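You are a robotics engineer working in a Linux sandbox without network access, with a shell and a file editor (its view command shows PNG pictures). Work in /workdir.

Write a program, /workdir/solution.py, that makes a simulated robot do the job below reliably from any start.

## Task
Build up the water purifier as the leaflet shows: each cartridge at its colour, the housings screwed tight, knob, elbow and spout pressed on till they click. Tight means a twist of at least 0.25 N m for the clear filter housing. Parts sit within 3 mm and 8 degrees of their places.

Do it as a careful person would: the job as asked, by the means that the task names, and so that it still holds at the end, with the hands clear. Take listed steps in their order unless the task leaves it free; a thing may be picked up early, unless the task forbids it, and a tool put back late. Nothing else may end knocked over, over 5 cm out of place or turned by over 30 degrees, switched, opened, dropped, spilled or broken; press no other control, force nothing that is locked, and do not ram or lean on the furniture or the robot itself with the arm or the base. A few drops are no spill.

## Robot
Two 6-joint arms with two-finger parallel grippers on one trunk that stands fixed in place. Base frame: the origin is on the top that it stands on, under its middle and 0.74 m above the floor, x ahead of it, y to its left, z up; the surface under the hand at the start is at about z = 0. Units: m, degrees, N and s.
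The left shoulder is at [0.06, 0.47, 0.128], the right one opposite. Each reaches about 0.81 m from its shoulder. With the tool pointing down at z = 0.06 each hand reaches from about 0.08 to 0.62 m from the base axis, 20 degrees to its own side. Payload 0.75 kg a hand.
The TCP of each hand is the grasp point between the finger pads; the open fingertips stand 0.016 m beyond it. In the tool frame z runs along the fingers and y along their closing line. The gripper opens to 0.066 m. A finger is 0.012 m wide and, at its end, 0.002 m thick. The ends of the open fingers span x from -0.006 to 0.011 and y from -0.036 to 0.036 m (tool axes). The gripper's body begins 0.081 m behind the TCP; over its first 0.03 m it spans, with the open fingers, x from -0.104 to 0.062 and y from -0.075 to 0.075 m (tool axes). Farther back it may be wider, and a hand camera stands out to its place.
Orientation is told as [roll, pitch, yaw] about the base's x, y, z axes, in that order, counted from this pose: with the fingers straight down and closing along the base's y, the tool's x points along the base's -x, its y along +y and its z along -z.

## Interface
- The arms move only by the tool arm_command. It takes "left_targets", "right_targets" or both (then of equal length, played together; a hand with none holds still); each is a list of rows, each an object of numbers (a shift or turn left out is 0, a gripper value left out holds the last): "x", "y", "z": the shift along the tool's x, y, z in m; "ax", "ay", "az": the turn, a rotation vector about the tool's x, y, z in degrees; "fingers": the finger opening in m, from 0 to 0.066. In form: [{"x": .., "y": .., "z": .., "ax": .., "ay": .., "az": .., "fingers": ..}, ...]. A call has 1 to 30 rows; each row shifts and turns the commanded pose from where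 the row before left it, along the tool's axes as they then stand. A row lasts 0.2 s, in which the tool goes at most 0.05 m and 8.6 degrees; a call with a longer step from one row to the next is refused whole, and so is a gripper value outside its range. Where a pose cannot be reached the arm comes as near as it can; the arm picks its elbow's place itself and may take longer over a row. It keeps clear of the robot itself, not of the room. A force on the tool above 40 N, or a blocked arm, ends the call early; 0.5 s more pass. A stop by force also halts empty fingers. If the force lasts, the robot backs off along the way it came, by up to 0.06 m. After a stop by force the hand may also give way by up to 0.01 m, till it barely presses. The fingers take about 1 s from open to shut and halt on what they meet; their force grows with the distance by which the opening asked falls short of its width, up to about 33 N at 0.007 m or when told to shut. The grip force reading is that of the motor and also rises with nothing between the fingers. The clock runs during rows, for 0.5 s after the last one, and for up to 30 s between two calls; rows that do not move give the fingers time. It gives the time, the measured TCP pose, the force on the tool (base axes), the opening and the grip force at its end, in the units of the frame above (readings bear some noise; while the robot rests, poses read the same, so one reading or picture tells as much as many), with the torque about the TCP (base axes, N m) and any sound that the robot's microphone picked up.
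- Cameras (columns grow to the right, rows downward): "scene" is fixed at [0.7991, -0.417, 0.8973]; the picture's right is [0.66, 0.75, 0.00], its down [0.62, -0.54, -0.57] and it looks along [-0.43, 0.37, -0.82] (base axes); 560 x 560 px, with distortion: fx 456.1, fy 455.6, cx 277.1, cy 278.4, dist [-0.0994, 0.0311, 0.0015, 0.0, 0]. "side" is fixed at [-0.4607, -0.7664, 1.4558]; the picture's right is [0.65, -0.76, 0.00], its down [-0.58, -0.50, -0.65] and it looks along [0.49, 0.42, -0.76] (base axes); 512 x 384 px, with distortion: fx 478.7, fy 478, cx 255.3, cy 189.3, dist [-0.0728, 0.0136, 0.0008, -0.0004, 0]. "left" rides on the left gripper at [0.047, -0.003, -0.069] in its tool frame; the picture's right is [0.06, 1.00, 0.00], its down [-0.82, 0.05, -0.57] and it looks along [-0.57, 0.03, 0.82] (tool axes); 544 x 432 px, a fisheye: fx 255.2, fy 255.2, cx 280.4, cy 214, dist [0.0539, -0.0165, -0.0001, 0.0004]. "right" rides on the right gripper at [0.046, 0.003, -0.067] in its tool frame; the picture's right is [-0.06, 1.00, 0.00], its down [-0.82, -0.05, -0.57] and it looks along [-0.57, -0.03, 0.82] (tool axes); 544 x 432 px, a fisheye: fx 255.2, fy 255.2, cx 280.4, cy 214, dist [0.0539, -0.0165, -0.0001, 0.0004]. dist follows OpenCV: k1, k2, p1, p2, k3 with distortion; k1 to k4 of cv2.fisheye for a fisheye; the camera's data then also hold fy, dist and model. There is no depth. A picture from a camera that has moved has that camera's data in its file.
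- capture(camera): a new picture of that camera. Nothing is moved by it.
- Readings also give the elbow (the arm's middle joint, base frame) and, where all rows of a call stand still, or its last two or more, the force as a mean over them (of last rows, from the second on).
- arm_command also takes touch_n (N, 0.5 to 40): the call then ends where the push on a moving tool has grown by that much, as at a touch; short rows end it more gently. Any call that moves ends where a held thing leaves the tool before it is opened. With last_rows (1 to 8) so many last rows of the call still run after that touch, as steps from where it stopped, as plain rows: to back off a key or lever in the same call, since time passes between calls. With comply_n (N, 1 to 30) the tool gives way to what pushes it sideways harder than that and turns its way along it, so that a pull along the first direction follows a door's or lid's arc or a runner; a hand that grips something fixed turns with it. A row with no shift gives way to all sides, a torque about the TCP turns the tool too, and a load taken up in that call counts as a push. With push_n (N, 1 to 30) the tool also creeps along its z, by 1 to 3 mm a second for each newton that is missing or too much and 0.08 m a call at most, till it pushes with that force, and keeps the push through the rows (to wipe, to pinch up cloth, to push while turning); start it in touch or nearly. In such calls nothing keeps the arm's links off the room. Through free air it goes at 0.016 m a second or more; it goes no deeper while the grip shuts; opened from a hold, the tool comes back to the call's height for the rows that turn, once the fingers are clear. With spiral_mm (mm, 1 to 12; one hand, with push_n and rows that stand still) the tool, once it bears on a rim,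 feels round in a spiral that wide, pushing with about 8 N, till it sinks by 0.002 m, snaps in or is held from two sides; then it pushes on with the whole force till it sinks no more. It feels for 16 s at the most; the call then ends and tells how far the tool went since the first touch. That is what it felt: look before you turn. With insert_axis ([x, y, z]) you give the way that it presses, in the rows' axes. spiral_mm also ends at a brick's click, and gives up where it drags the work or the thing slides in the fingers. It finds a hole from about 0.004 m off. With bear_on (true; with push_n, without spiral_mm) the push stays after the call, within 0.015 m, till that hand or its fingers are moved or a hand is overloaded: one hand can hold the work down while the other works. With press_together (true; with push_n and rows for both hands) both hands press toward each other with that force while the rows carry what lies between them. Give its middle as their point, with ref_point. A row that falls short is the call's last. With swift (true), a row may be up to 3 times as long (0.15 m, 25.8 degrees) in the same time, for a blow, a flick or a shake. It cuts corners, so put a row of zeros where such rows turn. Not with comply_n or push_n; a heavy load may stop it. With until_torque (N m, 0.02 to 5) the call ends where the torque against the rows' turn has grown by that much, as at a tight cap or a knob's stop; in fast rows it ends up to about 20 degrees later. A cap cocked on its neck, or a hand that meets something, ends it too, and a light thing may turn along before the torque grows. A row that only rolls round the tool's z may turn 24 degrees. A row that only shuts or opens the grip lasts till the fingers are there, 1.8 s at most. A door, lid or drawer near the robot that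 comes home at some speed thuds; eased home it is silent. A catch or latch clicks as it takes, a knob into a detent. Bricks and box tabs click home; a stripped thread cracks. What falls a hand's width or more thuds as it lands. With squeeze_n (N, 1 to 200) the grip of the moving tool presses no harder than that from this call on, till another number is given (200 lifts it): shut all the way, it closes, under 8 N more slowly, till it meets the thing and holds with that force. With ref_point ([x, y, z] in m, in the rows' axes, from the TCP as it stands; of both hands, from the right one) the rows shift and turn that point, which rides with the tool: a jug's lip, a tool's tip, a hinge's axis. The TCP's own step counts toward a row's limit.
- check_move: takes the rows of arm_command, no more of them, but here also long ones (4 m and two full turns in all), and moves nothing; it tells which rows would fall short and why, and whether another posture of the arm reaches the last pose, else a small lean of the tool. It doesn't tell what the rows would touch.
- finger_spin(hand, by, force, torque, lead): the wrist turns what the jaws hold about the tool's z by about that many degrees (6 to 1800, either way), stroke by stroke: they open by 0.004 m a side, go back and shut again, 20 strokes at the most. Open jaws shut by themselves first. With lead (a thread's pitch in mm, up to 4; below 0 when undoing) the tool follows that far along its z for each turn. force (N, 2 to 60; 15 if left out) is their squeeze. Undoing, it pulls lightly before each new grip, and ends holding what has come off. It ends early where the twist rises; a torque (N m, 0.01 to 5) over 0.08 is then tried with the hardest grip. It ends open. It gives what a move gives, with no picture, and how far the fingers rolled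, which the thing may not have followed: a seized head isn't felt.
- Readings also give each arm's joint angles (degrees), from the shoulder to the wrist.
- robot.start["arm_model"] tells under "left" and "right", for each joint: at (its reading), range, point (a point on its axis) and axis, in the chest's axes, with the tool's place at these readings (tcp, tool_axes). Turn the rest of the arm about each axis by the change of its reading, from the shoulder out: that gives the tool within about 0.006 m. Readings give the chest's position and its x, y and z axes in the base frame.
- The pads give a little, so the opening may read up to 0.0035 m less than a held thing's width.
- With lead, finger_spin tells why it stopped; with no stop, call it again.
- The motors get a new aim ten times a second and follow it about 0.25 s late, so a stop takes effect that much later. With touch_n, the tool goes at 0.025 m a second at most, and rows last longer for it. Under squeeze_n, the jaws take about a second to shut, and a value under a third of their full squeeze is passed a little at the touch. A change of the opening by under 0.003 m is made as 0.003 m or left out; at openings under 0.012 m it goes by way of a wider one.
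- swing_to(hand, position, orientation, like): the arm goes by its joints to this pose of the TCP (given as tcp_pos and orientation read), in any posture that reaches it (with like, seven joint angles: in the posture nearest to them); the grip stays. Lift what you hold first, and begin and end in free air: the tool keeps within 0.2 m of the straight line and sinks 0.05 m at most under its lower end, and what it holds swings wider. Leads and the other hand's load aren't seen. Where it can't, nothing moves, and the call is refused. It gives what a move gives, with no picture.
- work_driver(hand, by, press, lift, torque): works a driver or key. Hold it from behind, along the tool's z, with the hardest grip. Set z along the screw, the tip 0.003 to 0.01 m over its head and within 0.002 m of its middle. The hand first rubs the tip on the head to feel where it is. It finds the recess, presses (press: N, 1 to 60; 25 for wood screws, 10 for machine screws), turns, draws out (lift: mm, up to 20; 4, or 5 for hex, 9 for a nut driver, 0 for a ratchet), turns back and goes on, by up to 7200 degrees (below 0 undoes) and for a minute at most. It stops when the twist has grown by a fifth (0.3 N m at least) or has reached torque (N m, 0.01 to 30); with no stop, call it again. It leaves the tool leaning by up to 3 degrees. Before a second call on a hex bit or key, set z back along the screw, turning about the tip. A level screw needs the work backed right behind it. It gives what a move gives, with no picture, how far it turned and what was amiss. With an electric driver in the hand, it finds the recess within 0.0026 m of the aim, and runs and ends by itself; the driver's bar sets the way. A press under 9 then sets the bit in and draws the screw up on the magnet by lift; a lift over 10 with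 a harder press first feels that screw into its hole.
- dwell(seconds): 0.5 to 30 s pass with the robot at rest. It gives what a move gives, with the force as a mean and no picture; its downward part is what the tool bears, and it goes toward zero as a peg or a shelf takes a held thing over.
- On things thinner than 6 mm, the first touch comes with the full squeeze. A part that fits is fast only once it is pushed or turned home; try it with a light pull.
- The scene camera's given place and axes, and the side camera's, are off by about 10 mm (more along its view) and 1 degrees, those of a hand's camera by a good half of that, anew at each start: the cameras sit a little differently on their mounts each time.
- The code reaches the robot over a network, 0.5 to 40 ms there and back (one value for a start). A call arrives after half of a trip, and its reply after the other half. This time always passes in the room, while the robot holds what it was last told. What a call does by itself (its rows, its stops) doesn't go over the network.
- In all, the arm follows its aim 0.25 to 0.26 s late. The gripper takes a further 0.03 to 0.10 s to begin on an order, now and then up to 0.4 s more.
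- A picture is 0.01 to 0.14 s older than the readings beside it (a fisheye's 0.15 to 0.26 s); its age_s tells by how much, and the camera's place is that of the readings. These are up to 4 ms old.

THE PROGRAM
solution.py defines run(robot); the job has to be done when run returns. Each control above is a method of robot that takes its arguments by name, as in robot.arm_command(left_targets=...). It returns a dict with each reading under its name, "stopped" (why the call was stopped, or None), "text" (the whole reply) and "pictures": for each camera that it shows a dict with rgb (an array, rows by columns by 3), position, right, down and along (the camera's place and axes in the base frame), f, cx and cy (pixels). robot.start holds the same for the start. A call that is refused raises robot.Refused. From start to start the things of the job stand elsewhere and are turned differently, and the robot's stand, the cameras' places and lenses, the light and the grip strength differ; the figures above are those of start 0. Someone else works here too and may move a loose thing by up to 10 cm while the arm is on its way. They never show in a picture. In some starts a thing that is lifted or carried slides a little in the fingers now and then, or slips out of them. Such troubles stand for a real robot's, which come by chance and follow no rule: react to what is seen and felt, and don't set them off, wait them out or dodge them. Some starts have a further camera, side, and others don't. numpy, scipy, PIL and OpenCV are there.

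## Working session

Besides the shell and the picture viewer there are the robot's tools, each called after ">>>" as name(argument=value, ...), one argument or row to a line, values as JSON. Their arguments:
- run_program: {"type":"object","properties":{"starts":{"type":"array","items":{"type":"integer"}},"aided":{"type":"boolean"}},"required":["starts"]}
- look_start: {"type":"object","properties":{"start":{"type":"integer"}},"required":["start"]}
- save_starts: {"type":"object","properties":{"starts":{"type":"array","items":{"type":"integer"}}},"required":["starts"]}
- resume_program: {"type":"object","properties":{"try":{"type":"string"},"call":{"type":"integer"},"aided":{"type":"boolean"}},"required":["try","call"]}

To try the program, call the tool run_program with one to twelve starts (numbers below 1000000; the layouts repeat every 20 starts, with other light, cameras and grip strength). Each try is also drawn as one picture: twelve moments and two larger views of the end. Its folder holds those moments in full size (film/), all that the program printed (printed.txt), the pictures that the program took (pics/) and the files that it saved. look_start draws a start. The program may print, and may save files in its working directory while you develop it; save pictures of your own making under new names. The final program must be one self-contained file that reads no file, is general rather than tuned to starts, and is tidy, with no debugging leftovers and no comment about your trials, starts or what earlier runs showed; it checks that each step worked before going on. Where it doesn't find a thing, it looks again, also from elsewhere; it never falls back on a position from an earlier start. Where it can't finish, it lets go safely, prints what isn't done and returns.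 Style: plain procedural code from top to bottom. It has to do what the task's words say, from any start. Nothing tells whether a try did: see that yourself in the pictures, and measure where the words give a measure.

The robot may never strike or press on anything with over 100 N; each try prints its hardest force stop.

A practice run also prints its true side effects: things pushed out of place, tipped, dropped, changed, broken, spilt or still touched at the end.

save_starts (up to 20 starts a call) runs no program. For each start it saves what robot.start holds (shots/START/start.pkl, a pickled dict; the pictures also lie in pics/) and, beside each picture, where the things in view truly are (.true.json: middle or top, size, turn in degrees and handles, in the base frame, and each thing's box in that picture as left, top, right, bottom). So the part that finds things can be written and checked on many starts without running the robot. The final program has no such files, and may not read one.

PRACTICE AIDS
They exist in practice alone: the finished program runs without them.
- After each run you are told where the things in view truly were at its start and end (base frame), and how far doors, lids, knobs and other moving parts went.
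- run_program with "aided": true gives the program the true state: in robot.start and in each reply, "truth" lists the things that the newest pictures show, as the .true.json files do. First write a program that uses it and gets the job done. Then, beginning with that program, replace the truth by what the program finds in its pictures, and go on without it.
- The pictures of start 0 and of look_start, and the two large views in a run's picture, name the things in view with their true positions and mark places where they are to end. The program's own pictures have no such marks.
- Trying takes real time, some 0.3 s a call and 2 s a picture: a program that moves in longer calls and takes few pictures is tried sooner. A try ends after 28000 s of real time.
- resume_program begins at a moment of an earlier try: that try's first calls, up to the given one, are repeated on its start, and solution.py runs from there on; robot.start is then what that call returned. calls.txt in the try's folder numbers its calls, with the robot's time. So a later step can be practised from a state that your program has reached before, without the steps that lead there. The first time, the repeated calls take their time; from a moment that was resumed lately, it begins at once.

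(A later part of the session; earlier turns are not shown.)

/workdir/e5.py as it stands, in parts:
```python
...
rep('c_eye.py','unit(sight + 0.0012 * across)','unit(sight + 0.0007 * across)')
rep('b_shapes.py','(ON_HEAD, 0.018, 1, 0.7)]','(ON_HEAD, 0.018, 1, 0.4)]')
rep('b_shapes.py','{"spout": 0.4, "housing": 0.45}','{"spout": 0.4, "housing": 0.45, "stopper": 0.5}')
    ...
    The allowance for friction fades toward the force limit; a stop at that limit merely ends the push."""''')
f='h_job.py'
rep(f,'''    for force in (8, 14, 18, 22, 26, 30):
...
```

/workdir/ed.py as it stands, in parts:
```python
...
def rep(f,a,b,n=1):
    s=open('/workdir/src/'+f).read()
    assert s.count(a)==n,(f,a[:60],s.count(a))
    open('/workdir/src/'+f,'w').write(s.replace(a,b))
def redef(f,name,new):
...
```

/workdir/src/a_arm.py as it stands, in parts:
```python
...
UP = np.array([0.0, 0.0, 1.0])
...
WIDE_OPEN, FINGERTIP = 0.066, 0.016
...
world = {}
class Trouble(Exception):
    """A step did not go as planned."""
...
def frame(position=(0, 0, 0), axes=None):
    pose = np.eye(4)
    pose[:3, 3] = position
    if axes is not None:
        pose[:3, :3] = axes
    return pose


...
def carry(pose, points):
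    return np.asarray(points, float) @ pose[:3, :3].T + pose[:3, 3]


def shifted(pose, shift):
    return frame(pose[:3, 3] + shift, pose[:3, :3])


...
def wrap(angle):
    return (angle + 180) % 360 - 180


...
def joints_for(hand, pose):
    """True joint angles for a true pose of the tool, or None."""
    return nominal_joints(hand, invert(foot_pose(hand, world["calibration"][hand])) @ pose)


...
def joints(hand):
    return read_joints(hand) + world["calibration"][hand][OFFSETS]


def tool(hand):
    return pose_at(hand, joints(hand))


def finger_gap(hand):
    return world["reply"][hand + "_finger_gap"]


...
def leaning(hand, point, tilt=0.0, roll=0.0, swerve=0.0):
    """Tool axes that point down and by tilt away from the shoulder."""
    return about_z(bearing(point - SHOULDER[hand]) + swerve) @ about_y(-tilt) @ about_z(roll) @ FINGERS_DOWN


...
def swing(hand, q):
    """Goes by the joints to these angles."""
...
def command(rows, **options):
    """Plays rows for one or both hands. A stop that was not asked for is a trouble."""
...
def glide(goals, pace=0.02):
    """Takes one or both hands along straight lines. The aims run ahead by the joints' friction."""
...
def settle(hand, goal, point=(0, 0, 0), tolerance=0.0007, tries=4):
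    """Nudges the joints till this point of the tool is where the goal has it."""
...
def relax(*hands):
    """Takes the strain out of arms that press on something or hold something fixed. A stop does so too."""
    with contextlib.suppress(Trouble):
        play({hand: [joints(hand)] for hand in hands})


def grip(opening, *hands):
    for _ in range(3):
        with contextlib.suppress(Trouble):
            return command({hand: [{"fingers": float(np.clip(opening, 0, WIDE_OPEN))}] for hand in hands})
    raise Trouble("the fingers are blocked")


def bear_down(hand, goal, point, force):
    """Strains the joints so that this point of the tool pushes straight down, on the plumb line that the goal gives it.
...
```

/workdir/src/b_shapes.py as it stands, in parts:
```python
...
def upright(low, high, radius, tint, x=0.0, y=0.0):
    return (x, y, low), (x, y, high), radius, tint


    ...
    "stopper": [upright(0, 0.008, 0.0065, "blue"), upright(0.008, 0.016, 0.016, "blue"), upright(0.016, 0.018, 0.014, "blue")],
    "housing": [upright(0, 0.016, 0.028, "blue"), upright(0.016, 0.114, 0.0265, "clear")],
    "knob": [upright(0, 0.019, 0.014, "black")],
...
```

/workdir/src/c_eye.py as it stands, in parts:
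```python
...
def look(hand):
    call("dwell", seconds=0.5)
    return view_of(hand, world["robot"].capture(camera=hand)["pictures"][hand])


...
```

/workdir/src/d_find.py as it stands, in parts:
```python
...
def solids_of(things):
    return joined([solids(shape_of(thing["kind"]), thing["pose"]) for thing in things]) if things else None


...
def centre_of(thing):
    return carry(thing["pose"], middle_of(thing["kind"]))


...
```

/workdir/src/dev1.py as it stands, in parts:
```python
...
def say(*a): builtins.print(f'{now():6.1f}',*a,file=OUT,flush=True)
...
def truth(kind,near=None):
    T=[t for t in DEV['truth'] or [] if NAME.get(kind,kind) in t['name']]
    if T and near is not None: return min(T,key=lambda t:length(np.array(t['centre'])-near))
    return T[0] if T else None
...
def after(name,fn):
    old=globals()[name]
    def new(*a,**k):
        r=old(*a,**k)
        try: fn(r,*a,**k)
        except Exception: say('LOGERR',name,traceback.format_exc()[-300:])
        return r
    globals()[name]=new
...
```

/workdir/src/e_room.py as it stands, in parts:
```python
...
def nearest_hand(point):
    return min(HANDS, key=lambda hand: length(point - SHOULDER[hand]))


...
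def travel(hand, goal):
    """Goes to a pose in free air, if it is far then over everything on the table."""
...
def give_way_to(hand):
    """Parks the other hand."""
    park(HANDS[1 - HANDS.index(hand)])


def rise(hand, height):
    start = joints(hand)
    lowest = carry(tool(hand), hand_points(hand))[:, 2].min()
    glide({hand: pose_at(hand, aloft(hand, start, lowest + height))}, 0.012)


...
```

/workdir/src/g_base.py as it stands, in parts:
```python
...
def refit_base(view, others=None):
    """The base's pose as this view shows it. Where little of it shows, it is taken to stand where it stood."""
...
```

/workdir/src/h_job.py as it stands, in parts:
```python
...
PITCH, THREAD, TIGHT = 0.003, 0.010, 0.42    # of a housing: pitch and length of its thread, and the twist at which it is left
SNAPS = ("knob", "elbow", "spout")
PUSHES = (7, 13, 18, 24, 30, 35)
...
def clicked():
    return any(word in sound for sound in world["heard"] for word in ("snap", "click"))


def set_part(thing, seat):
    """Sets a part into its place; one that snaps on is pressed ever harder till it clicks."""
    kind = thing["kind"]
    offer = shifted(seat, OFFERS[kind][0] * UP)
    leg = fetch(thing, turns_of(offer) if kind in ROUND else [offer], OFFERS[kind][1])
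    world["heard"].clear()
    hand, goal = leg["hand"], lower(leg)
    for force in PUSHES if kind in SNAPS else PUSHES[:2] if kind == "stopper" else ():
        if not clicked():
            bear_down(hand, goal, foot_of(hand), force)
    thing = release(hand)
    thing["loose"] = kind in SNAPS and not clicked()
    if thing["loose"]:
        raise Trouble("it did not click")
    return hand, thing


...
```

```bash
cd /workdir && cat src/g_base.py src/dev1.py src/exp_head.py build.py res.sh ed.py dev.py
```

```text
# ---------------------------------------------------------------- bringing the base within reach

def refit_base(view, others=None):
    """The base's pose as this view shows it. Where little of it shows, it is taken to stand where it stood."""
    found = fit("base", world["base"], [view], [0.002, 0.002, 0.001, 0.3, 0.3, 1], (8, 5, 3, 2, 2), others)
    if found["share"] < 0.55 and found["shown"] < 70:
        return world["base"]
    if found["share"] < 0.55:
        guess = slid_into_place(view, "base", world["base"], 40)
        found = fit("base", guess, [view], [0.005, 0.005, 0.001, 0.3, 0.3, 3], (10, 8, 5, 3, 2, 2), others)
    if found["share"] < 0.55:
        raise Trouble("the base is not where it was")
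    if found["support"] > 110 or base_apart(world["base"], found["pose"]) > 0.003:
        world["base"] = levelled(found["pose"])
    return found["pose"]


def seek_base():
    """Looks where the base should be, and over the whole table if it is not there."""
    hand, middle = nearest_hand(world["base"][:3, 3]), carry(world["base"], [0, 0, 0.04])
    give_way_to(hand)
    postures = viewpoints(hand, middle, 0.25, 0.35, CRUISE + 0.01)
    costs = [length(q - joints(hand)) / 100 - 3 * unit(pose_at(hand, q)[:3, 3] - middle)[2] for q in postures]
    travel(hand, pose_at(hand, postures[np.argmin(costs)]))
    try:
        refit_base(look(hand))
    except Trouble:
        world["base"] = find_base_anywhere()[0]


def find_base_anywhere():
    views = []
    for number in range(len(ROUNDS)):
        views += survey(number)
        world.setdefault("white", {hand: colour_cast([view for view in views if view["hand"] == hand]) for hand in HANDS})
        found = find_base(views)
        if found is not None:
            return found, views
    raise Trouble("the base is not to be found")


def choose_places():
    """Where the base has room to turn, and where both hands can work on it, its front toward the parts that go there."""
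    sheet = world["sheet"]
    cells = np.dstack([sheet["cells"], np.zeros(sheet["cells"].shape[:2])])[::2, ::2].reshape(-1, 3)
    own = np.all(np.abs(carry(invert(world["base"]), cells)) < SLAB + 0.012, 1)
    taken = cells[(layer(sheet, "wood", 0)[1][::2, ::2].ravel() < 0.5) & ~own & (np.abs(cells[:, 1]) < 0.28)]
    fronts = [centre_of(thing)[1] for thing in world["things"] if thing["kind"] in ("housing", "knob", "elbow", "spout")]
    front, back, facing = ("left", "right", 180) if sum(fronts) > 0 else ("right", "left", 0)

    def awkwardness(pose):
        bosses, ports = carry(pose, [(*at, 0) for at in BOSSES])[:, :2], carry(pose, [(*at, 0) for at in (INLET, OUTLET)])[:, :2]
        from_front, from_back = (length(bosses - SHOULDER[hand][:2]) for hand in (front, back))
        beyond = [np.minimum(from_front, from_back).max() - 0.53, 2 * (0.165 - length(bosses).min()), (from_front.max() - 0.57) / 2,
                  (from_back.max() - 0.56) / 2, (length(ports - SHOULDER[front][:2]).max() - 0.53) / 2]
        covered = np.sum(np.all(np.abs(carry(invert(pose), taken)) < SLAB + 0.008, 1))
        return 100 * np.maximum(beyond, 0).sum() + covered / 80 + abs(pose[1, 0]) + abs(pose[1, 3])

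    work = min((flat_pose(x, y, facing + yaw) for x in np.arange(0.23, 0.305, 0.01) for y in np.arange(-0.1, 0.105, 0.01)
                for yaw in range(-15, 16, 5)), key=awkwardness)
    turning = min((np.array([x, y, 0]) for x in np.arange(0.22, 0.345, 0.01) for y in np.arange(-0.1, 0.105, 0.005)),
                  key=lambda spot: np.sum(length(taken - spot) < length(SLAB[:2]) + 0.004) / 500 + length(spot - work[:3, 3]))
    return turning, work


def base_apart(pose, other):
    """About how far the end bosses are from one pose of the base to another."""
    return length(pose[:2, 3] - other[:2, 3]) + 0.09 * np.radians(abs(wrap(bearing(pose[:, 0]) - bearing(other[:, 0]))))


def base_path(turning, work):
    corners = [world["base"], work]
    if angle_between(world["base"][:3, 0], work[:3, 0]) > 25:
        corners[1:1] = frame(turning, world["base"][:3, :3]), frame(turning, work[:3, :3])
    return [corners[0]] + [blend(a, b, share) for a, b in zip(corners, corners[1:])
                           for share in np.linspace(0, 1, int(base_apart(a, b) / 0.02) + 2)[1:]]


def boss_holds(hand, path):
    """Ways to hold a boss, each with how many poses of the path the arm can follow and what that costs."""
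    group, found = obstacles(), []
    for boss, closing, grasp in itertools.product(BOSSES, range(0, 360, 15), fan((0, 0, 0.0385), 0.0466, (15, 30, 45), depth=0.012)):
        hold, costs, roll = flat_pose(*boss, closing) @ grasp["pose"], [], None
        for pose in path:
            cost = posture_cost(hand, pose @ hold, 0.025 if costs else 0.07)
            q = joints_for(hand, pose @ hold)
            if cost > 2.2 or (costs and abs(q[5] - roll) > 90) or clearance(carry(pose @ hold, HAND_BODY), group) < 0.015:
                break
            costs, roll = costs + [cost], q[5]
        if len(costs) > 1:
            found.append({"hold": hold, "boss": boss, "count": len(costs), "cost": np.mean(costs) + grasp["cost"] + 2 * (boss[0] == 0)})
    return found


def plan_drag(path):
    """A hold for each hand, and the part of the path along which they can take the base."""
    pairs = [pair for pair in itertools.product(*(boss_holds(hand, path) for hand in HANDS)) if pair[0]["boss"] != pair[1]["boss"]]
    for pair in sorted(pairs, key=lambda pair: sum(way["cost"] for way in pair) - 0.5 * min(way["count"] for way in pair)):
        left, right = (carry(way["hold"], HAND_BODY[::3]) for way in pair)
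        count = min(way["count"] for way in pair)
        uncrossed = all(carry(pose, left.mean(0))[1] > carry(pose, right.mean(0))[1] for pose in path[:count])
        if uncrossed and length(left[:, None] - right).min() > 0.035:
            return {hand: way["hold"] for hand, way in zip(HANDS, pair)}, path[1:count]
    raise Trouble("the hands cannot take hold of the base")


def drag(holding, path):
    """Both hands take a boss, bear part of the base's weight and slide it along the path."""
    grip(WIDE_OPEN, *HANDS)
    for hand in HANDS:
        above = shifted(world["base"] @ holding[hand], 0.07 * UP)
        aside = shifted(above, 0.08 * unit(SHOULDER[hand] * [1, 1, 0] - above[:3, 3] * [1, 1, 0]) + 0.06 * UP)
        travel(hand, aside if easy_joints(hand, aside) is not None else above)
    glide({hand: shifted(world["base"] @ holding[hand], 0.06 * UP) for hand in HANDS})
    refit_base(look(HANDS[0]))
    glide({hand: shifted(world["base"] @ holding[hand], 0.025 * UP) for hand in HANDS})
    glide({hand: world["base"] @ holding[hand] for hand in HANDS}, 0.01)
    for hand in HANDS:
        settle(hand, world["base"] @ holding[hand], tolerance=0.002, tries=2)
    grip(0, *HANDS)
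    held = {hand: invert(world["base"]) @ tool(hand) for hand in HANDS}
    try:
        if any(abs(finger_gap(hand) - 0.0455) > 0.004 for hand in HANDS):
            raise Trouble("a hand has missed its boss")
        play({hand: [joints_for(hand, shifted(tool(hand), 0.02 * UP))] for hand in HANDS}, 0.005)
        for _ in range(2 * len(path) + 3):
            while len(path) > 1 and base_apart(world["base"], path[0]) < 0.028:
                path = path[1:]
            missing = base_apart(world["base"], path[0])
            if missing < 0.006:
                break
            step = blend(world["base"], path[0], min(1, 0.04 / missing)) @ invert(world["base"])
            goals = {hand: step @ frame(tool(hand)[:3, 3], (world["base"] @ held[hand])[:3, :3]) for hand in HANDS}
            play({hand: [joints_near(hand, goals[hand], joints(hand)) + world["aim"][hand] - joints(hand)] for hand in HANDS}, 0.012)
            (left, right), (left_now, right_now) = (held[hand][:3, 3] for hand in HANDS), (tool(hand)[:3, 3] for hand in HANDS)
            axes = about_z(bearing(left_now - right_now) - bearing(left - right))
            world["base"] = levelled(frame((left_now + right_now - axes @ (left + right)) / 2, axes))
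    finally:
        relax(*HANDS)
        grip(WIDE_OPEN, *HANDS)
        glide({hand: shifted(tool(hand), 0.05 * UP) for hand in HANDS})
        glide({hand: shifted(tool(hand), 0.07 * unit(SHOULDER[hand] * [1, 1, 0] - tool(hand)[:3, 3] * [1, 1, 0]) + 0.04 * UP)
               for hand in HANDS})


def bring_base():
    turning, work = choose_places()
    for _ in range(7):
        if length(world["base"][:2, 3] - work[:2, 3]) < 0.011 and angle_between(world["base"][:3, 0], work[:3, 0]) < 5:
            return
        try:
            drag(*plan_drag(base_path(turning, work)))
        except Trouble as trouble:
            print("moving the base:", trouble)
        seek_base()

# ======== development only ========
import pickle, time, traceback, builtins, base64, zlib
np.set_printoptions(suppress=True,linewidth=220,precision=1)
OUT=open('out.txt','w'); DEV={'truth':None,'n':0}; SHOTS=[]
def now(): return world['reply'].get('time_s',0)
def say(*a): builtins.print(f'{now():6.1f}',*a,file=OUT,flush=True)
def print(*a): builtins.print(*a); say('PRINT',*a)
NAME={'base':'base','black':'black filter','holder':'#'}
def truth(kind,near=None):
    T=[t for t in DEV['truth'] or [] if NAME.get(kind,kind) in t['name']]
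    if T and near is not None: return min(T,key=lambda t:length(np.array(t['centre'])-near))
    return T[0] if T else None
def tbase():
    b=truth('base')
    if b: DEV['base']=flat_pose(*b['centre'][:2],b['yaw'])
    return DEV.get('base')
def tilt(p): return np.degrees(np.arccos(np.clip(p[2,2],-1,1)))
def cmp(kind,pose):
    c=carry(pose,middle_of(kind)); s=f'{kind} {c*1e3} y{bearing(pose[:,0]):.0f} t{tilt(pose):.0f}'
    B=tbase()
    if B is not None:
        g=world['base'][:3,3]-B[:3,3]; t=truth(kind,c-g)
        if t: s+=f" | err {(c-g-t['centre'])*1e3} y{t['yaw']} t{t['tilt']}"
    return s
def onb(kind,pose):
    c=carry(pose,middle_of(kind)); s=f'onbase {carry(invert(world["base"]),c)*1e3} t{tilt(pose):.1f}'; B=tbase()
    if B is not None:
        t=truth(kind,c)
        if t: s+=f" | true {carry(invert(B),t['centre'])*1e3} y{wrap(t['yaw']-bearing(B[:,0])):.0f} t{t['tilt']} z{t['foot_top_z']}"
    return s
def force(h): r=world['reply']; return f"F{r[h+'_contact_force']} T{r[h+'_wrist_torque']} g{r[h+'_finger_gap']}"
def after(name,fn):
    old=globals()[name]
    def new(*a,**k):
        r=old(*a,**k)
        try: fn(r,*a,**k)
        except Exception: say('LOGERR',name,traceback.format_exc()[-300:])
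        return r
    globals()[name]=new
def before(name,fn):
    old=globals()[name]
    def new(*a,**k):
        fn(*a,**k); return old(*a,**k)
    globals()[name]=new
def _call(r,name,**k):
    DEV['n']+=1
    if r.get('truth'): DEV['truth']=r['truth']
    if r['stopped'] or r.get('heard'): say('  !',name,(r['stopped'] or '')[:110],r.get('heard') or '')
    if 'spiral_mm' in k: say('  spiral',r['text'][-260:].replace('\n',' '))
    if 'short' in r['text'] or 'reach' in r['text']: say('  text',[l for l in r['text'].split('\n') if 'short' in l or 'reach' in l][0][:200])
after('call',_call)
def _look(v,h):
    v['id']=len(SHOTS); SHOTS.append(dict(hand=h,joints=v['joints'],gap=finger_gap(h),time=now(),pic={k:x for k,x in v['lens'].items() if k!='rgb'},truth=DEV['truth'],
       state=pickle.dumps({k:world.get(k) for k in('calibration','mount','white','base','things','fitted','held','leaflet','wanted','decoys','begun')})))
after('look',_look)
FITS=[]
def _fit(r,kind,*a,**k): FITS.append((kind,round(r['share'],2),r['support']))
after('fit',_fit)
def bcmp():
    B=tbase(); b=world['base']
    return f"base {b[:2,3]*1e3} {bearing(b[:,0]):.1f}"+(f" | true {B[:2,3]*1e3} {bearing(B[:,0]):.0f}" if B is not None else '')
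after('calibrate',lambda s:say('calibrated',len(world['sightings']),f'rms {np.sqrt(np.mean(s.fun[34:]**2)):.2f}',bcmp()))
after('search',lambda r,v:say('search',f'#{v[0]["id"]}',*[f"{t['kind'][:4]}{t['rank']}:{t['merit']:.2f}@{centre_of(t)[:2]*1e3//1}" for t in world['things']]))
after('choose_places',lambda r:say('places',r[0]*1e3,r[1][:2,3]*1e3,round(bearing(r[1][:,0]))))
after('plan_drag',lambda r,p:say('drag plan',len(r[1]),len(p)-1))
after('drag',lambda r,*a:say('dragged',bcmp()))
after('seek_base',lambda r:say('seek',bcmp()))
after('read_labels',lambda r,v:say('labels',r))
after('examine',lambda r,t:say(' examine',f'#{len(SHOTS)-2}',r,cmp(t['kind'],t['pose']),f"share {t.get('share',0):.2f}",t.get('racked') or '',FITS[-5:] if not r else ''))
after('plan',lambda l,t,g:say(' plan',l['hand'],f"cost {l['cost']:.1f} final {l['final']} tilts",*[round(180-tilt(l[k]@l['grasp']['pose'])) for k in('before','after')],'point',l['grasp']['point']*1e3))
after('pick',lambda r,t,l:say(' picked',f'#{len(SHOTS)-1}',FITS[-1],cmp(t['kind'],load_of(l['hand'])['pose']),'g',finger_gap(l['hand'])))
def _rl0(h,v): DEV['ih']=world['held'][h]['in_hand'].copy()
def _rl(r,h,v):
    l=load_of(h); a,b=DEV['ih'],world['held'][h]['in_hand']; m=middle_of(l['kind'])
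    say('  load',f'#{v["id"]}',[f[1:] for f in FITS[-3:] if f[0]==l['kind']][-1 if l['kind']=='ring' else 0:],'d',(carry(b,m)-carry(a,m))*1e3,spin_of(b[:3,:3]@a[:3,:3].T))
before('refit_load',_rl0); after('refit_load',_rl)
def _rb0(v,o=None): DEV['b0']=world['base'].copy()
before('refit_base',_rb0)
after('refit_base',lambda r,v,o=None:say('  base',f'#{v["id"]}',FITS[-1][1:],FITS[-1][1] and round(FITS[-1][2]/FITS[-1][1]),'d',(r[:3,3]-DEV['b0'][:3,3])*1e3,f"{wrap(bearing(r[:,0])-bearing(DEV['b0'][:,0])):.1f}"))
def lcmp(h): l=load_of(h); return onb(l['kind'],l['pose'])
after('line_up',lambda g,l:say(' lined up',lcmp(l['hand'])))
after('lower',lambda g,l:say(' lowered',lcmp(l['hand']),force(l['hand'])))
after('bear_down',lambda r,h,g,p,f:say('  bear',f,(carry(tool(h),p)-carry(g,p))*1e3,force(h),(truth(world['begun'],carry(g,p)) or {}).get('foot_top_z')))
after('release',lambda t,h:say(' released',onb(t['kind'],t['pose'])))
def _cmd(r,rows,**k):
    for h,R in rows.items():
        if set(R[0])<={'az','z'} and R[0] and (len(R)==1 or r['stopped']): say('  twist',f'{joints(h)[5]:.1f} z{tool(h)[2,3]*1e3:.1f}',force(h),(truth('housing',tool(h)[:3,3]) or {}).get('foot_top_z'))
after('command',_cmd)
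after('screw_tight',lambda h,t,s:say(' screwed',onb('housing',world['base']@s),bcmp()))
after('push_home',lambda h,t,s:say(' pushed',onb('stopper',world['base']@s)))
ATTEMPTS=3
after('confirm',lambda r,h,t,s:say(' CONFIRMED',FITS[-1],onb(t['kind'],t['pose'])))
def snapshot(tag):
    w={k:v for k,v in world.items() if k not in('robot','reply','sheet')}
    if 'sheet' in world:
        s=world['sheet']; w['sheet']=dict(cells=s['cells'].astype(np.float32),views=[],rays={0:[],1:[]},layers={k:tuple(np.round(x,1) for x in layer(s,k[0],k[1]*CELL)) for k in(('plain',1),('wood',0))})
    open(f'w_{now():.1f}.pkz','wb').write(zlib.compress(pickle.dumps((w,DEV.get('colours'),DEV.get('step',0)))))
def _build(name,kind,seat):
    say('=====',name,f'cpu {time.process_time():.0f} calls {DEV["n"]} pics {len(SHOTS)}'); snapshot(name); DEV['step']=DEV.get('step',0)+1
    if DEV['step']>LAST_STEP: raise Trouble('dev stop')
before('build_on',_build)
after('prepare',lambda c:DEV.update(colours=c))
real_run=run
def run(robot):
    global begin,prepare,steps
    DEV['truth']=robot.start.get('truth'); key=f"{robot.start['time_s']:.1f}"
    if key in SAVED:
        w,colours,step=pickle.loads(zlib.decompress(base64.b85decode(SAVED[key]))); DEV.update(colours=colours,step=step); all_steps=steps
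        begin=lambda robot:world.update(w,robot=robot,reply=robot.start); prepare=lambda:colours; steps=lambda c:all_steps(c)[step:]
    try: real_run(robot)
    except Exception: say(traceback.format_exc()); raise
    finally:
        say('END',f'cpu {time.process_time():.0f} calls {DEV["n"]} pics {len(SHOTS)}'); pickle.dump(SHOTS,open('shots.pkl','wb'))

def run(robot):
    DEV['truth']=robot.start.get('truth')
    w,colours,step=pickle.loads(zlib.decompress(base64.b85decode(list(SAVED.values())[0]))); world.update(w,robot=robot,reply=robot.start)
    for h in HANDS: aim_where_it_is(h)
    try: experiment()
    except Exception: say(traceback.format_exc())
    finally: pickle.dump(SHOTS,open('shots.pkl','wb'))
def st(tag,h,kind,near):
    t=truth(kind,near); B=tbase(); say(tag,'tool',carry(invert(world['base']),tool(h)[:3,3])*1e3,f'q6 {joints(h)[5]:.0f}',force(h),'| true',carry(invert(B),t['centre'])*1e3,t['yaw'],t['tilt'],t['foot_top_z'])
import sys,glob,base64,re
src=''.join(open(f).read() for f in sorted(glob.glob('/workdir/src/[a-z]_*.py')))
if sys.argv[1]!='final':
    saved={re.search(r'w_([\d.]+)\.pkz',f)[1]:base64.b85encode(open(f,'rb').read()).decode() for f in sys.argv[2:]}
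    src+=open('/workdir/src/dev1.py').read()+f'LAST_STEP={int(sys.argv[1])}\nSAVED={saved!r}\n'
import os
if os.environ.get('EXP'): src+=open('/workdir/src/exp_head.py').read()+open(os.environ['EXP']).read()
compile(src,'s','exec'); open('/workdir/solution.py','w').write(src); print(len(src),src.count('\n'))
#!/bin/bash
# res.sh run time laststep
python3 build.py ${3:-15} runs/$1/w_$2.pkz; grep " $2 s" runs/$1/calls.txt
import sys
def rep(f,a,b,n=1):
    s=open('/workdir/src/'+f).read()
    assert s.count(a)==n,(f,a[:60],s.count(a))
    open('/workdir/src/'+f,'w').write(s.replace(a,b))
def redef(f,name,new):
    import re
    s=open('/workdir/src/'+f).read()
    m=re.search(r'^def '+name+r'\(.*?(?=^\S|\Z)',s,re.S|re.M) if False else None
    i=s.index('\ndef '+name+'(')+1
    m=re.search(r'\n\n\n|\n*\Z',s[i:])
    j=i+m.start()
    new=new.strip('\n')
    if new: s=s[:i]+new+s[j:]
    else: s=s[:i-3]+s[j:]
    open('/workdir/src/'+f,'w').write(s)
exec(open('off.py').read())
import os
_C={}
def shots(run):
    if run not in _C:
        S=pickle.load(open(run+'/shots.pkl','rb'))
        P=sorted([f for f in os.listdir(run+'/pics') if f.endswith('.png') and f.split('_')[1][:-4] in HANDS and int(f.split('_')[0])>0],key=lambda f:int(f.split('_')[0]))
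        if len(P)!=len(S): print('pics',len(P),'shots',len(S)); P=P[-len(S):]
        _C[run]=S,P
    return _C[run]
def shot(run,i,state=True):
    S,P=shots(run); s=S[i]
    if state: world.update(pickle.loads(s['state'])); world.setdefault('aim',{})
    p=dict(s['pic']); p['rgb']=cv2.imread(run+'/pics/'+P[i])[...,::-1].copy()
    return dict(hand=s['hand'],joints=s['joints'],lens=p,maps={},field=open_field(s['hand'],p,s['gap']),truth=s['truth'],gap=s['gap'],id=i,time=s['time'])
def toolof(v): return pose_at(v['hand'],v['joints']+world['calibration'][v['hand']][OFFSETS])
def label(img,t): cv2.putText(img,str(t),(3,14),0,0.5,(0,255,255),1); return img
NAME={'base':'base','black':'black filter','holder':'#'}
def tru(v,kind,near):
    T=[t for t in v['truth'] or [] if NAME.get(kind,kind) in t['name']]
    return min(T,key=lambda t:length(np.array(t['centre'])-near)) if T else None
def show(v,kind,pose,others=None,half=70,s=3):
    pts,px,nr,ti=outline(v,kind,pose,others); off,cl=find_edges(v,px,nr,ti,2)
    ok=cl&(abs(off)<1.5)
    return label(crop(v,carry(pose,middle_of(kind)),half,s,[px[ok],px[~ok]]),v['id'])
def guess(v,kind):
    h=v['hand']
    if h in world['held'] and world['held'][h]['kind']==kind: return toolof(v)@world['held'][h]['in_hand'],all_but(None),True
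    t=min([t for t in world['things'] if t['kind']==kind],key=lambda t:length(centre_of(t)-toolof(v)[:3,3])); return t['pose'],all_but(t),False
def vs_truth(run,i,kind,spread=[0.003]*3+[3]*3):
    v=shot(run,i); pose,others,held=guess(v,kind); c=carry(pose,middle_of(kind))
    b=tru(v,'base',c); g=(world['base'][:3,3]-b['centre'])*[1,1,0] if b else np.zeros(3); t=tru(v,kind,c-g)
    pose=shifted(pose,t['centre']+g-c)
    r=fit(kind,pose,[v],spread,(10,6,4,3,2),others)
    return v,r,others,(carry(r['pose'],middle_of(kind))-g-t['centre'])*1e3
```

```bash
cd /workdir && cat > e1.py <<'EOF'
from ed import *
rep('b_shapes.py','''"housing": [upright(0, 0.016, 0.028, "blue"), upright(0.016, 0.114, 0.0265, "clear")],''',
'''"housing": [upright(0, 0.0155, 0.028, "blue"), upright(0.0155, 0.1085, 0.027, "clear"), upright(0.1085, 0.112, 0.025, "clear"),
                upright(0.112, 0.114, 0.021, "clear")],''')
rep('h_job.py','''PUSHES[:2] if kind == "stopper" else ():''','''PUSHES[:2] if kind in ("stopper", "housing") else ():''')
rep('h_job.py','''    thing["loose"] = kind in SNAPS and not clicked()
''','''    thing.update(loose=kind in SNAPS and not clicked(), turned=0)
''')
redef('h_job.py','screw_tight','''
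def twist(hand, rate):
    """One stroke of the wrist that follows the thread. Tells whether the housing is tight."""
    for _ in range(STROKE // (25 * rate)):
        if command({hand: [{"az": rate, "z": 1.2 * PITCH * rate / 360}] * 25}, until_torque=0.3)["stopped"]:
            return any(command({hand: [{"az": 1.0}]})[hand + "_wrist_torque"][2] > TIGHT for _ in range(14))
    return False


def thread_holds(hand):
    """Pulls lightly at the gripped housing. If it comes along, it is set onto its thread anew."""
    pose = tool(hand)
    bear_down(hand, pose, np.zeros(3), -9)
    if tool(hand)[2, 3] - pose[2, 3] < 0.003:
        return True
    glide({hand: shifted(pose, 0.016 * UP)}, 0.004)
    settle(hand, shifted(pose, 0.016 * UP))
    glide({hand: shifted(pose, 0.004 * UP)}, 0.004)
    for force in PUSHES[:2]:
        bear_down(hand, pose, np.zeros(3), force)
    return False


def screw_tight(housing, seat):
    """Turns a housing down from above, stroke by stroke, slowly toward the end, till the wrist feels it tight."""
    hand, engaged = nearest_hand(centre_of(housing)), False
    housing.setdefault("turned", RUN_DOWN)
    give_way_to(hand)
    grip(WIDE_OPEN, hand)
    for stroke in range(9):
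        point = carry(world["base"] @ seat, [0, 0, 0.096 + max(0, THREAD - PITCH * housing["turned"] / 360)])
        if stroke == 0:
            travel(hand, frame(point + 0.042 * UP, leaning(hand, point, 0, STROKE / 2)))
            axis = (refit_base(look(hand), solids_of([housing])) @ seat)[:2, 3]
        start = frame([*axis, point[2]], leaning(hand, point, 0, STROKE / 2))
        if stroke == 0:
            settle(hand, shifted(start, 0.04 * UP), tolerance=0.0015, tries=2)
            glide({hand: start}, 0.008)
        else:
            swing(hand, joints_for(hand, start))
        settle(hand, start, tolerance=0.001, tries=3)
        grip(0, hand)
        if abs(finger_gap(hand) - 0.055) > 0.004:
            raise Trouble("the fingers have missed the housing")
        first = joints(hand)[5]
        tight = twist(hand, 6 if housing["turned"] < RUN_DOWN else 2)
        housing["turned"] += wrap(joints(hand)[5] - first - STROKE / 2) + STROKE / 2
        swing(hand, joints(hand))
        engaged = engaged or thread_holds(hand)
        housing["turned"] *= engaged
        relax(hand)
        grip(WIDE_OPEN, hand)
        if tight and engaged:
            rise(hand, 0.05)
            return hand
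    raise Trouble("the housing does not get tight")
''')
rep('h_job.py','''SNAPS = ("knob"''','''STROKE, RUN_DOWN = 300, 750                  # degrees: one turn of the wrist, and how far a housing is turned fast
SNAPS = ("knob"''')
rep('dev1.py','''after('push_home',''','''after('thread_holds',lambda r,h:say('  thread',r,f'z{tool(h)[2,3]*1e3:.1f}',force(h),(truth('housing',tool(h)[:3,3]) or {}).get('foot_top_z')))
after('twist',lambda r,h,k:say('  stroke',r,k,f'{joints(h)[5]:.1f} z{tool(h)[2,3]*1e3:.1f}',force(h),(truth('housing',tool(h)[:3,3]) or {}).get('foot_top_z')))
after('push_home',''')
EOF
python3 e1.py && ./res.sh 025_start45 633.1; ls runs
```

```text
963862 2009
617 633.1 s dwell
618 633.1 s capture
002_start10
003_start10
004_start10
005_start15
005_start23
005_start3
006_start3
007_start3
008_start3
009_start3
010_start3
011_start3
012_start15
012_start28
012_start3
013_start3
014_start3
015_start3
016_start3
017_start3
018_start15
018_start3
019_start3
020_start43
021_start40
021_start45
021_start46
021_start47
021_start48
021_start49
021_start51
021_start54
021_start55
021_start56
021_start58
021_start59
022_start40
022_start45
022_start48
022_start55
023_start45
024_start45
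025_start45
026_start45
```

>>> resume_program(
  try="025_start45",
  call=617,
  aided=true,
)

```text
start 45: the program ran to its end; ended at 1226 s after 420 calls; force stops 3, the hardest at 56 N; side effects: none; picture: runs/027_start45/film.png
truly, at the start (base frame, m): purifier base middle [0.381, -0.048, 0.029], turned 2.0 degrees; red sealing ring middle [0.31, 0.323, 0.013], turned -90.0 degrees; white filter cartridge middle [0.51, 0.21, 0.047], turned 162.0 degrees; blue cartridge stopper middle [0.559, 0.298, 0.01], turned -157.0 degrees; red sealing ring middle [0.31, 0.235, 0.013], turned -90.0 degrees; black filter cartridge middle [0.48, 0.147, 0.047], turned -90.0 degrees; blue cartridge stopper middle [0.418, 0.22, 0.013], turned 102.0 degrees; red sealing ring middle [0.31, 0.147, 0.013], turned -90.0 degrees; orange filter cartridge middle [0.48, 0.323, 0.047], turned -90.0 degrees; blue cartridge stopper middle [0.472, 0.088, 0.009], turned 159.0 degrees; clear filter housing middle [0.448, -0.286, 0.032], turned -44.0 degrees; clear filter housing middle [0.51, -0.448, 0.032], turned 78.0 degrees; clear filter housing middle [0.522, -0.583, 0.028], turned 143.0 degrees; blue inlet elbow middle [0.377, -0.371, 0.012], turned 1.0 degrees; black flow knob middle [0.303, -0.546, 0.01], turned 126.0 degrees; swan neck spout middle [0.359, -0.305, 0.076], turned -90.0 degrees
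truly, at the end (base frame, m): purifier base middle [0.248, -0.002, 0.029], turned -3.0 degrees; red sealing ring middle [0.337, 0.02, 0.032], turned -47.0 degrees; white filter cartridge middle [0.162, 0.03, 0.087], turned 175.0 degrees; blue cartridge stopper middle [0.251, 0.026, 0.13], turned 127.0 degrees; red sealing ring middle [0.25, 0.026, 0.032], turned -61.0 degrees; black filter cartridge middle [0.25, 0.025, 0.087], turned -78.0 degrees; blue cartridge stopper middle [0.163, 0.03, 0.13], turned 55.0 degrees; red sealing ring middle [0.161, 0.031, 0.032], turned -63.0 degrees; orange filter cartridge middle [0.338, 0.021, 0.087], turned -123.0 degrees; blue cartridge stopper middle [0.338, 0.021, 0.13], turned 151.0 degrees; clear filter housing middle [0.338, 0.021, 0.091], turned -83.0 degrees; clear filter housing middle [0.162, 0.031, 0.091], turned 39.0 degrees; clear filter housing middle [0.25, 0.026, 0.091], turned -74.0 degrees; blue inlet elbow middle [0.407, -0.25, 0.012], turned 6.0 degrees; black flow knob middle [0.322, -0.292, 0.014], turned -44.0 degrees; swan neck spout middle [0.346, -0.083, 0.023], turned 103.0 degrees
knob: the base is not where it was
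knob: the base is not where it was
knob: the base is not where it was
Stopped: it could not be fitted
Not done: knob, elbow, spout
```

```bash
cd /workdir && cat runs/027_start45/out.txt | cut -c1-230
```

```text
 633.1 ===== housing 1 cpu 1 calls 0 pics 0
 648.7  examine #2 True housing [ 433.4 -431.    32.4] y-133 t89 | err [ 0.5 -0.8  0.4] y139.0 t90 share 0.68  
 648.7  plan right cost 2.9 final True tilts 46 45 point [ 0.  0. 82.]
 662.2  picked #4 ('housing', 0.5, 43) housing [ 432.5 -431.8   64.4] y142 t89 | err [-0.4 -0.7  0.4] y136.0 t90 g 0.0555
 669.6   load #5 [(1.0, 46), (1.0, 46), (0.65, 28)] d [0.8 0.1 1.7] [0.4 1.9 0.4]
 669.6   base #5 (1.0, 40) 40 d [-0.7 -1.  -0. ] 0.1
 674.5   load #6 [(0.98, 45), (0.98, 45), (0.64, 28)] d [ 0.7 -0.2  1. ] [0.1 1.4 0.1]
 674.5   base #6 (1.0, 37) 37 d [-0.9 -0.9 -0.1] 0.0
 677.3  lined up onbase [-88.9  27.4 204.6] t0.3 | true [-89.   25.9 204. ] y45 t5 z[0.144, 0.264]
 681.2  lowered onbase [-88.2  26.8 102.9] t0.4 | true [-88.2  28.9 103. ] y46 t4 z[0.043, 0.162] F[0.1, 1.1, 5.6] T[-0.33, 0.09, 0.19] g0.0555
 682.5   bear 7 [ 0.8 -1.6 -0.2] F[1.7, 11.3, 7.5] T[0.19, 0.1, -0.12] g0.0555 [0.043, 0.158]
 684.0   bear 13 [ 3.  -3.9 -1.5] F[0.7, 10.6, 13.2] T[0.44, 0.0, -0.25] g0.0555 [0.043, 0.158]
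 687.4  released onbase [-87.9  24.1  99.3] t2.6 | true [-88.2  27.9 101. ] y45 t0 z[0.044, 0.158]
 695.5   base #7 (0.89, 76) 85 d [-1.6 -1.1 -0.5] 0.7
 710.6   stroke False 6 148.7 z138.4 F[-0.8, 3.8, 4.1] T[-0.06, 0.15, 0.04] g0.0554 [0.041, 0.155]
 712.8   bear -9 [ 0.3 -0.2  0.3] F[-1.5, 8.1, -20.7] T[-0.43, 0.05, -0.01] g0.0554 [0.041, 0.156]
 712.8   thread True z138.7 F[-1.5, 8.1, -20.7] T[-0.43, 0.05, -0.01] g0.0554 [0.041, 0.156]
 733.5   stroke False 6 149.9 z133.6 F[1.7, -9.6, 11.8] T[0.44, -0.21, 0.02] g0.0554 [0.038, 0.153]
 752.7   stroke False 6 149.3 z132.6 F[2.1, -8.6, 4.8] T[0.48, -0.15, 0.06] g0.0554 [0.036, 0.15]
 782.2   ! arm_command stopped in row 20 (left hand): the torque grew by the amount asked; the commanded pose is now the measured one 
 782.2   twist 34.9 z131.7 F[-0.9, 4.0, 0.0] T[-0.24, -0.31, 0.0] g0.0554 [0.034, 0.149]
 782.9   twist 34.9 z131.7 F[0.0, 2.9, -1.0] T[-0.31, -0.3, 0.06] g0.0554 [0.034, 0.149]
 783.6   twist 35.0 z131.7 F[-0.3, 3.1, 0.1] T[-0.28, -0.4, 0.24] g0.0554 [0.034, 0.149]
 784.3   twist 35.0 z131.7 F[-2.8, 2.6, 0.0] T[-0.25, -0.48, 0.36] g0.0554 [0.034, 0.149]
 785.0   twist 35.2 z131.7 F[-1.2, 3.3, -0.2] T[-0.19, -0.38, 0.55] g0.0554 [0.034, 0.149]
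 785.0   stroke True 2 35.2 z131.7 F[-1.2, 3.3, -0.2] T[-0.19, -0.38, 0.55] g0.0554 [0.034, 0.149]
 788.8  screwed onbase [-88.  28.  91.] t0.0 | true [-88.2  27.9  91. ] y42 t0 z[0.034, 0.148] base [250.3  -1.3] -3.9 | true [249.  -1.] -4
 789.8   base #8 (0.92, 46) 50 d [ 1.1 -0.2 -0.2] 0.0
 789.8  CONFIRMED ('housing', 0.6, 65) onbase [-87.   27.8  90.7] t0.1 | true [-88.2  27.9  91. ] y42 t0 z[0.034, 0.148]
 789.8 ===== housing 2 cpu 3 calls 91 pics 9
 800.1  examine #9 True housing [ 524.3 -583.7   28.6] y-45 t89 | err [ 1.1 -0.5  0.6] y143.0 t90 share 0.71  
 800.1  plan right cost 2.7 final True tilts 33 60 point [ 0.  0. 82.]
 812.7  picked #11 ('housing', 0.66, 71) housing [ 522.2 -583.4   51.7] y51 t90 | err [ 2.9 -0.2 -0.3] y-124.0 t90 g 0.0543
 819.8   load #12 [(0.38, 23), (0.33, 19), (0.38, 20)] d [0. 0. 0.] [0. 0. 0.]
 819.8   base #12 (0.0, 0) 0.0 d [0. 0. 0.] 0.0
 823.5   load #13 [(0.36, 21), (0.5, 30), (0.38, 21)] d [0. 0. 0.] [0. 0. 0.]
 823.5   base #13 (0.0, 0) 0.0 d [0. 0. 0.] 0.0
 823.5  lined up onbase [  0.3  28.5 202.8] t0.1 | true [  0.   28.1 202. ] y-70 t3 z[0.143, 0.261]
 828.0  lowered onbase [ -0.3  27.4 100.9] t0.4 | true [ -1.8  25.9 102. ] y-68 t2 z[0.044, 0.16] F[-0.7, 0.7, 3.5] T[-0.1, -0.09, 0.05] g0.0539
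 829.7   bear 7 [-0.3 -5.8 -3.7] F[-3.4, -9.5, 13.4] T[0.08, 0.26, 0.11] g0.0535 [0.042, 0.159]
 831.9   bear 13 [ 4.6 -7.  -7.2] F[1.8, 5.4, 19.0] T[0.23, 0.46, 0.05] g0.0545 [0.043, 0.157]
 835.6  released onbase [ 1.5 23.1 93.7] t4.0 | true [  0.5  28.1 100. ] y-74 t0 z[0.043, 0.157]
 843.3   base #14 (0.76, 122) 161 d [-1.1 -2.5  0.4] 0.3
 860.4   stroke False 6 149.0 z137.1 F[2.3, -5.1, -0.7] T[0.48, -0.03, 0.09] g0.0545 [0.041, 0.155]
 862.6   bear -9 [-0.  -0.1  0.1] F[3.3, -8.2, -7.1] T[0.44, 0.12, 0.0] g0.0545 [0.041, 0.155]
 862.6   thread True z137.2 F[3.3, -8.2, -7.1] T[0.44, 0.12, 0.0] g0.0545 [0.041, 0.155]
 882.2   stroke False 6 149.1 z136.4 F[3.2, -7.4, 10.2] T[0.5, 0.18, 0.1] g0.054 [0.038, 0.152]
 902.2   stroke False 6 148.8 z132.0 F[4.5, -7.9, 9.4] T[0.15, 0.27, 0.05] g0.0545 [0.036, 0.15]
 932.7   ! arm_command stopped in row 18 (left hand): the torque grew by the amount asked; the commanded pose is now the measured one 
 932.7   twist 30.7 z131.6 F[4.5, -9.4, 5.4] T[0.5, 0.3, -0.05] g0.0549 [0.034, 0.148]
 933.4   twist 30.7 z131.6 F[4.1, -9.6, 6.2] T[0.5, 0.34, 0.1] g0.0549 [0.034, 0.148]
 934.1   twist 30.7 z131.6 F[3.1, -9.6, 6.3] T[0.49, 0.31, 0.2] g0.0549 [0.034, 0.148]
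 934.9   twist 30.8 z131.6 F[4.0, -10.8, 5.6] T[0.48, 0.19, 0.42] g0.0549 [0.034, 0.148]
 935.5   twist 30.9 z131.6 F[2.0, -8.2, 2.5] T[0.37, -0.01, 0.56] g0.0549 [0.034, 0.148]
 935.5   stroke True 2 30.9 z131.6 F[2.0, -8.2, 2.5] T[0.37, -0.01, 0.56] g0.0549 [0.034, 0.148]
 939.4  screwed onbase [ 0. 28. 91.] t0.0 | true [ 0.5 28.1 91. ] y-71 t0 z[0.034, 0.148] base [249.2  -3.8] -3.5 | true [248.  -3.] -3
 940.4   base #15 (0.56, 54) 96 d [ 0.7  0.1 -0.7] 0.1
 940.4  CONFIRMED ('housing', 0.72, 78) onbase [ 0.6 28.3 90.2] t0.1 | true [ 0.5 28.1 91. ] y-71 t0 z[0.034, 0.148]
 940.4 ===== housing 3 cpu 5 calls 178 pics 16
 950.0  examine #16 True housing [ 449.9 -286.8   32. ] y137 t89 | err [ 0.7 -0.   0. ] y-44.0 t90 share 0.68  
 950.0  plan right cost 2.8 final True tilts 33 60 point [ 0.  0. 82.]
 966.4  picked #18 ('housing', 0.69, 75) housing [ 449.  -288.3   63.9] y-137 t89 | err [ 0.8 -0.5 -0.1] y-100.0 t90 g 0.0539
 973.6   load #19 [(0.79, 41), (0.71, 35), (0.44, 19)] d [ 0.2 -0.2 -1.4] [-0.   1.5  0.1]
 973.6   base #19 (0.8, 56) 70 d [-0.8  1.2  0.4] 0.1
 978.6   load #20 [(0.74, 37), (0.61, 28), (0.39, 17)] d [ 0.8  0.1 -0.7] [ 0.   0.4 -0. ]
 978.6   base #20 (0.72, 53) 74 d [0.4 1.1 0.5] 0.1
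 981.5  lined up onbase [ 89.3  30.  204.5] t0.4 | true [ 88.5  30.7 204. ] y-62 t2 z[0.146, 0.262]
 987.5  lowered onbase [ 89.2  28.8 102. ] t0.3 | true [ 87.6  28.6 102. ] y-62 t1 z[0.044, 0.159] F[-9.2, -7.9, 2.7] T[-0.04, -0.05, -0.06] g0.0539
 989.9   bear 7 [ 5.2 -4.1 -1. ] F[1.2, 5.7, 16.4] T[0.17, 0.53, 0.0] g0.0539 [0.043, 0.158]
 992.0   bear 13 [ 12.3 -10.  -11. ] F[0.7, 12.1, 22.5] T[0.43, 0.43, -0.41] g0.0539 [0.043, 0.158]
 995.5  released onbase [94.6 23.8 89.9] t7.7 | true [ 88.7  27.7 101. ] y-58 t0 z[0.044, 0.158]
1003.3   base #21 (0.72, 116) 161 d [ 0.6  0.3 -0.4] -0.1
1019.5   stroke False 6 149.6 z139.4 F[-0.3, -1.2, 0.8] T[0.23, 0.11, 0.1] g0.0554 [0.041, 0.155]
1022.0   bear -9 [-0.  -0.1  0.1] F[-5.1, 7.4, -12.9] T[-0.14, -0.17, -0.05] g0.0554 [0.041, 0.155]
1022.0   thread True z139.5 F[-5.1, 7.4, -12.9] T[-0.14, -0.17, -0.05] g0.0554 [0.041, 0.155]
1042.1   stroke False 6 149.5 z134.0 F[8.2, -12.5, 12.5] T[0.45, 0.12, 0.06] g0.0554 [0.039, 0.153]
1062.1   stroke False 6 149.3 z133.9 F[7.9, -11.4, 12.8] T[0.55, 0.19, 0.05] g0.0554 [0.036, 0.15]
1095.4   ! arm_command stopped in row 5 (left hand): the torque grew by the amount asked; the commanded pose is now the measured one 
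1095.4   twist 55.3 z131.2 F[3.2, -4.7, 1.1] T[0.03, -0.23, -0.05] g0.0554 [0.034, 0.148]
1096.1   twist 55.3 z131.2 F[2.8, -5.0, 2.0] T[0.23, -0.03, 0.06] g0.0554 [0.034, 0.148]
1096.8   twist 55.3 z131.2 F[-5.0, 6.0, -1.9] T[-0.16, -0.38, 0.24] g0.0554 [0.034, 0.148]
1097.5   twist 55.4 z131.2 F[-4.9, 7.1, -3.4] T[-0.26, -0.56, 0.4] g0.0554 [0.034, 0.149]
1098.2   twist 55.5 z131.2 F[1.4, -4.4, 2.0] T[0.17, -0.32, 0.55] g0.0554 [0.034, 0.148]
1098.2   stroke True 2 55.5 z131.2 F[1.4, -4.4, 2.0] T[0.17, -0.32, 0.55] g0.0554 [0.034, 0.148]
1102.0  screwed onbase [88. 28. 91.] t0.0 | true [87.7 27.6 91. ] y-80 t0 z[0.034, 0.148] base [249.8  -3.5] -3.6 | true [249.  -3.] -3
1103.1   base #22 (0.65, 68) 105 d [ 0.6  0.4 -1. ] 0.3
1103.1  CONFIRMED ('housing', 0.56, 61) onbase [88.4 29.  90. ] t0.0 | true [87.7 27.6 91. ] y-80 t0 z[0.034, 0.148]
1103.1 ===== knob cpu 6 calls 276 pics 23
1112.5  examine #23 True knob [ 306.1 -546.7    9.2] y-0 t0 | err [ 2.3 -0.2 -0.8] y126.0 t0 share 0.88  
1112.5  plan right cost 1.6 final True tilts 15 15 point [ 0.  0. 14.]
1123.5  picked #25 ('knob', 0.88, 28) knob [ 304.3 -546.2   44. ] y-150 t1 | err [ 1.5 -1.8  0. ] y126.0 t0 g 0.0274
1129.4   load #26 [(0.95, 20), (0.95, 20), (0.85, 17)] d [-1.  -0.3  1.1] [ 0.1 -1.7  0. ]
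1129.4 PRINT knob: the base is not where it was
1134.2   ! swing_to stopped (right hand): the force on the tool passed its limit at 56 N (the readings are from after the stop); t 
1135.8   ! arm_command  thud
1136.9  released onbase [  75.  -285.3  114.5] t1.2 | true [  78.7 -278.3   14. ] y22 t0 z[0.004, 0.023]
1140.0   base #27 (0.7, 217) 310 d [ 0.7 -0.2  0.4] 0.2
1140.0 seek base [250.4  -3.7] -3.4 | true [249.  -3.] -3
1151.2  examine #30 True knob [ 315.3 -286.    11.7] y0 t2 | err [ 0.9 -0.3 -2.3] y19.0 t0 share 0.98  
1151.2  plan right cost 2.6 final True tilts 32 30 point [ 0.  0. 14.]
1161.8  picked #32 ('knob', 1.0, 26) knob [ 316.7 -286.1   40.9] y-30 t2 | err [ 1.3 -1.4 -2.1] y19.0 t0 g 0.0273
1168.9   load #33 [(1.0, 14), (1.0, 14), (0.44, 8)] d [-0.8 -0.3  0. ] [-0.1  0.2 -0. ]
1168.9   base #33 (0.55, 101) 184 d [-0.5 -0.7 -0.6] -0.1
1172.0   load #34 [(1.0, 14), (1.0, 14), (0.24, 4)] d [-0.1 -0.   0.2] [-0. -0.  0.]
1172.0 PRINT knob: the base is not where it was
1177.0   ! swing_to stopped (right hand): the force on the tool passed its limit at 56 N (the readings are from after the stop); t 
1178.6   ! arm_command  thud
1179.9  released onbase [  74.2 -282.7  103.4] t2.1 | true [  71.  -284.7   14. ] y155 t0 z[0.004, 0.023]
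1183.4   base #35 (0.69, 229) 332 d [-0.2 -0.3  0.2] 0.1
1183.4 seek base [250.2  -3.9] -3.4 | true [249.  -3.] -3
1196.1  examine #38 True knob [ 306.7 -292.6   12. ] y0 t1 | err [ 0.5 -0.7 -2. ] y152.0 t0 share 0.98  
1196.1  plan right cost 2.4 final True tilts 15 15 point [ 0.  0. 14.]
1205.3  picked #40 ('knob', 1.0, 32) knob [ 307.8 -292.5   46.9] y-60 t1 | err [ 0.6 -0.6 -2.1] y151.0 t0 g 0.0276
1211.6   load #41 [(1.0, 21), (0.95, 19), (0.55, 11)] d [-0.2 -0.2  0.9] [-0.2 -1.6 -0. ]
1211.6 PRINT knob: the base is not where it was
1218.0   ! arm_command stopped in row 6 (right hand): the force on the tool passed its limit at 40 N (the readings are from after the 
1220.7  released onbase [  86.3 -285.7   59.2] t7.5 | true [  89.1 -285.7   14. ] y-41 t0 z[0.004, 0.023]
1224.3   base #42 (0.66, 207) 314 d [-0.1  0.7  0.4] 0.4
1224.3 seek base [250.1  -3.2] -3.0 | true [248.  -2.] -3
1224.3 PRINT Stopped: it could not be fitted
1226.3 PRINT Not done: knob, elbow, spout
1226.3 END cpu 12 calls 377 pics 43
```

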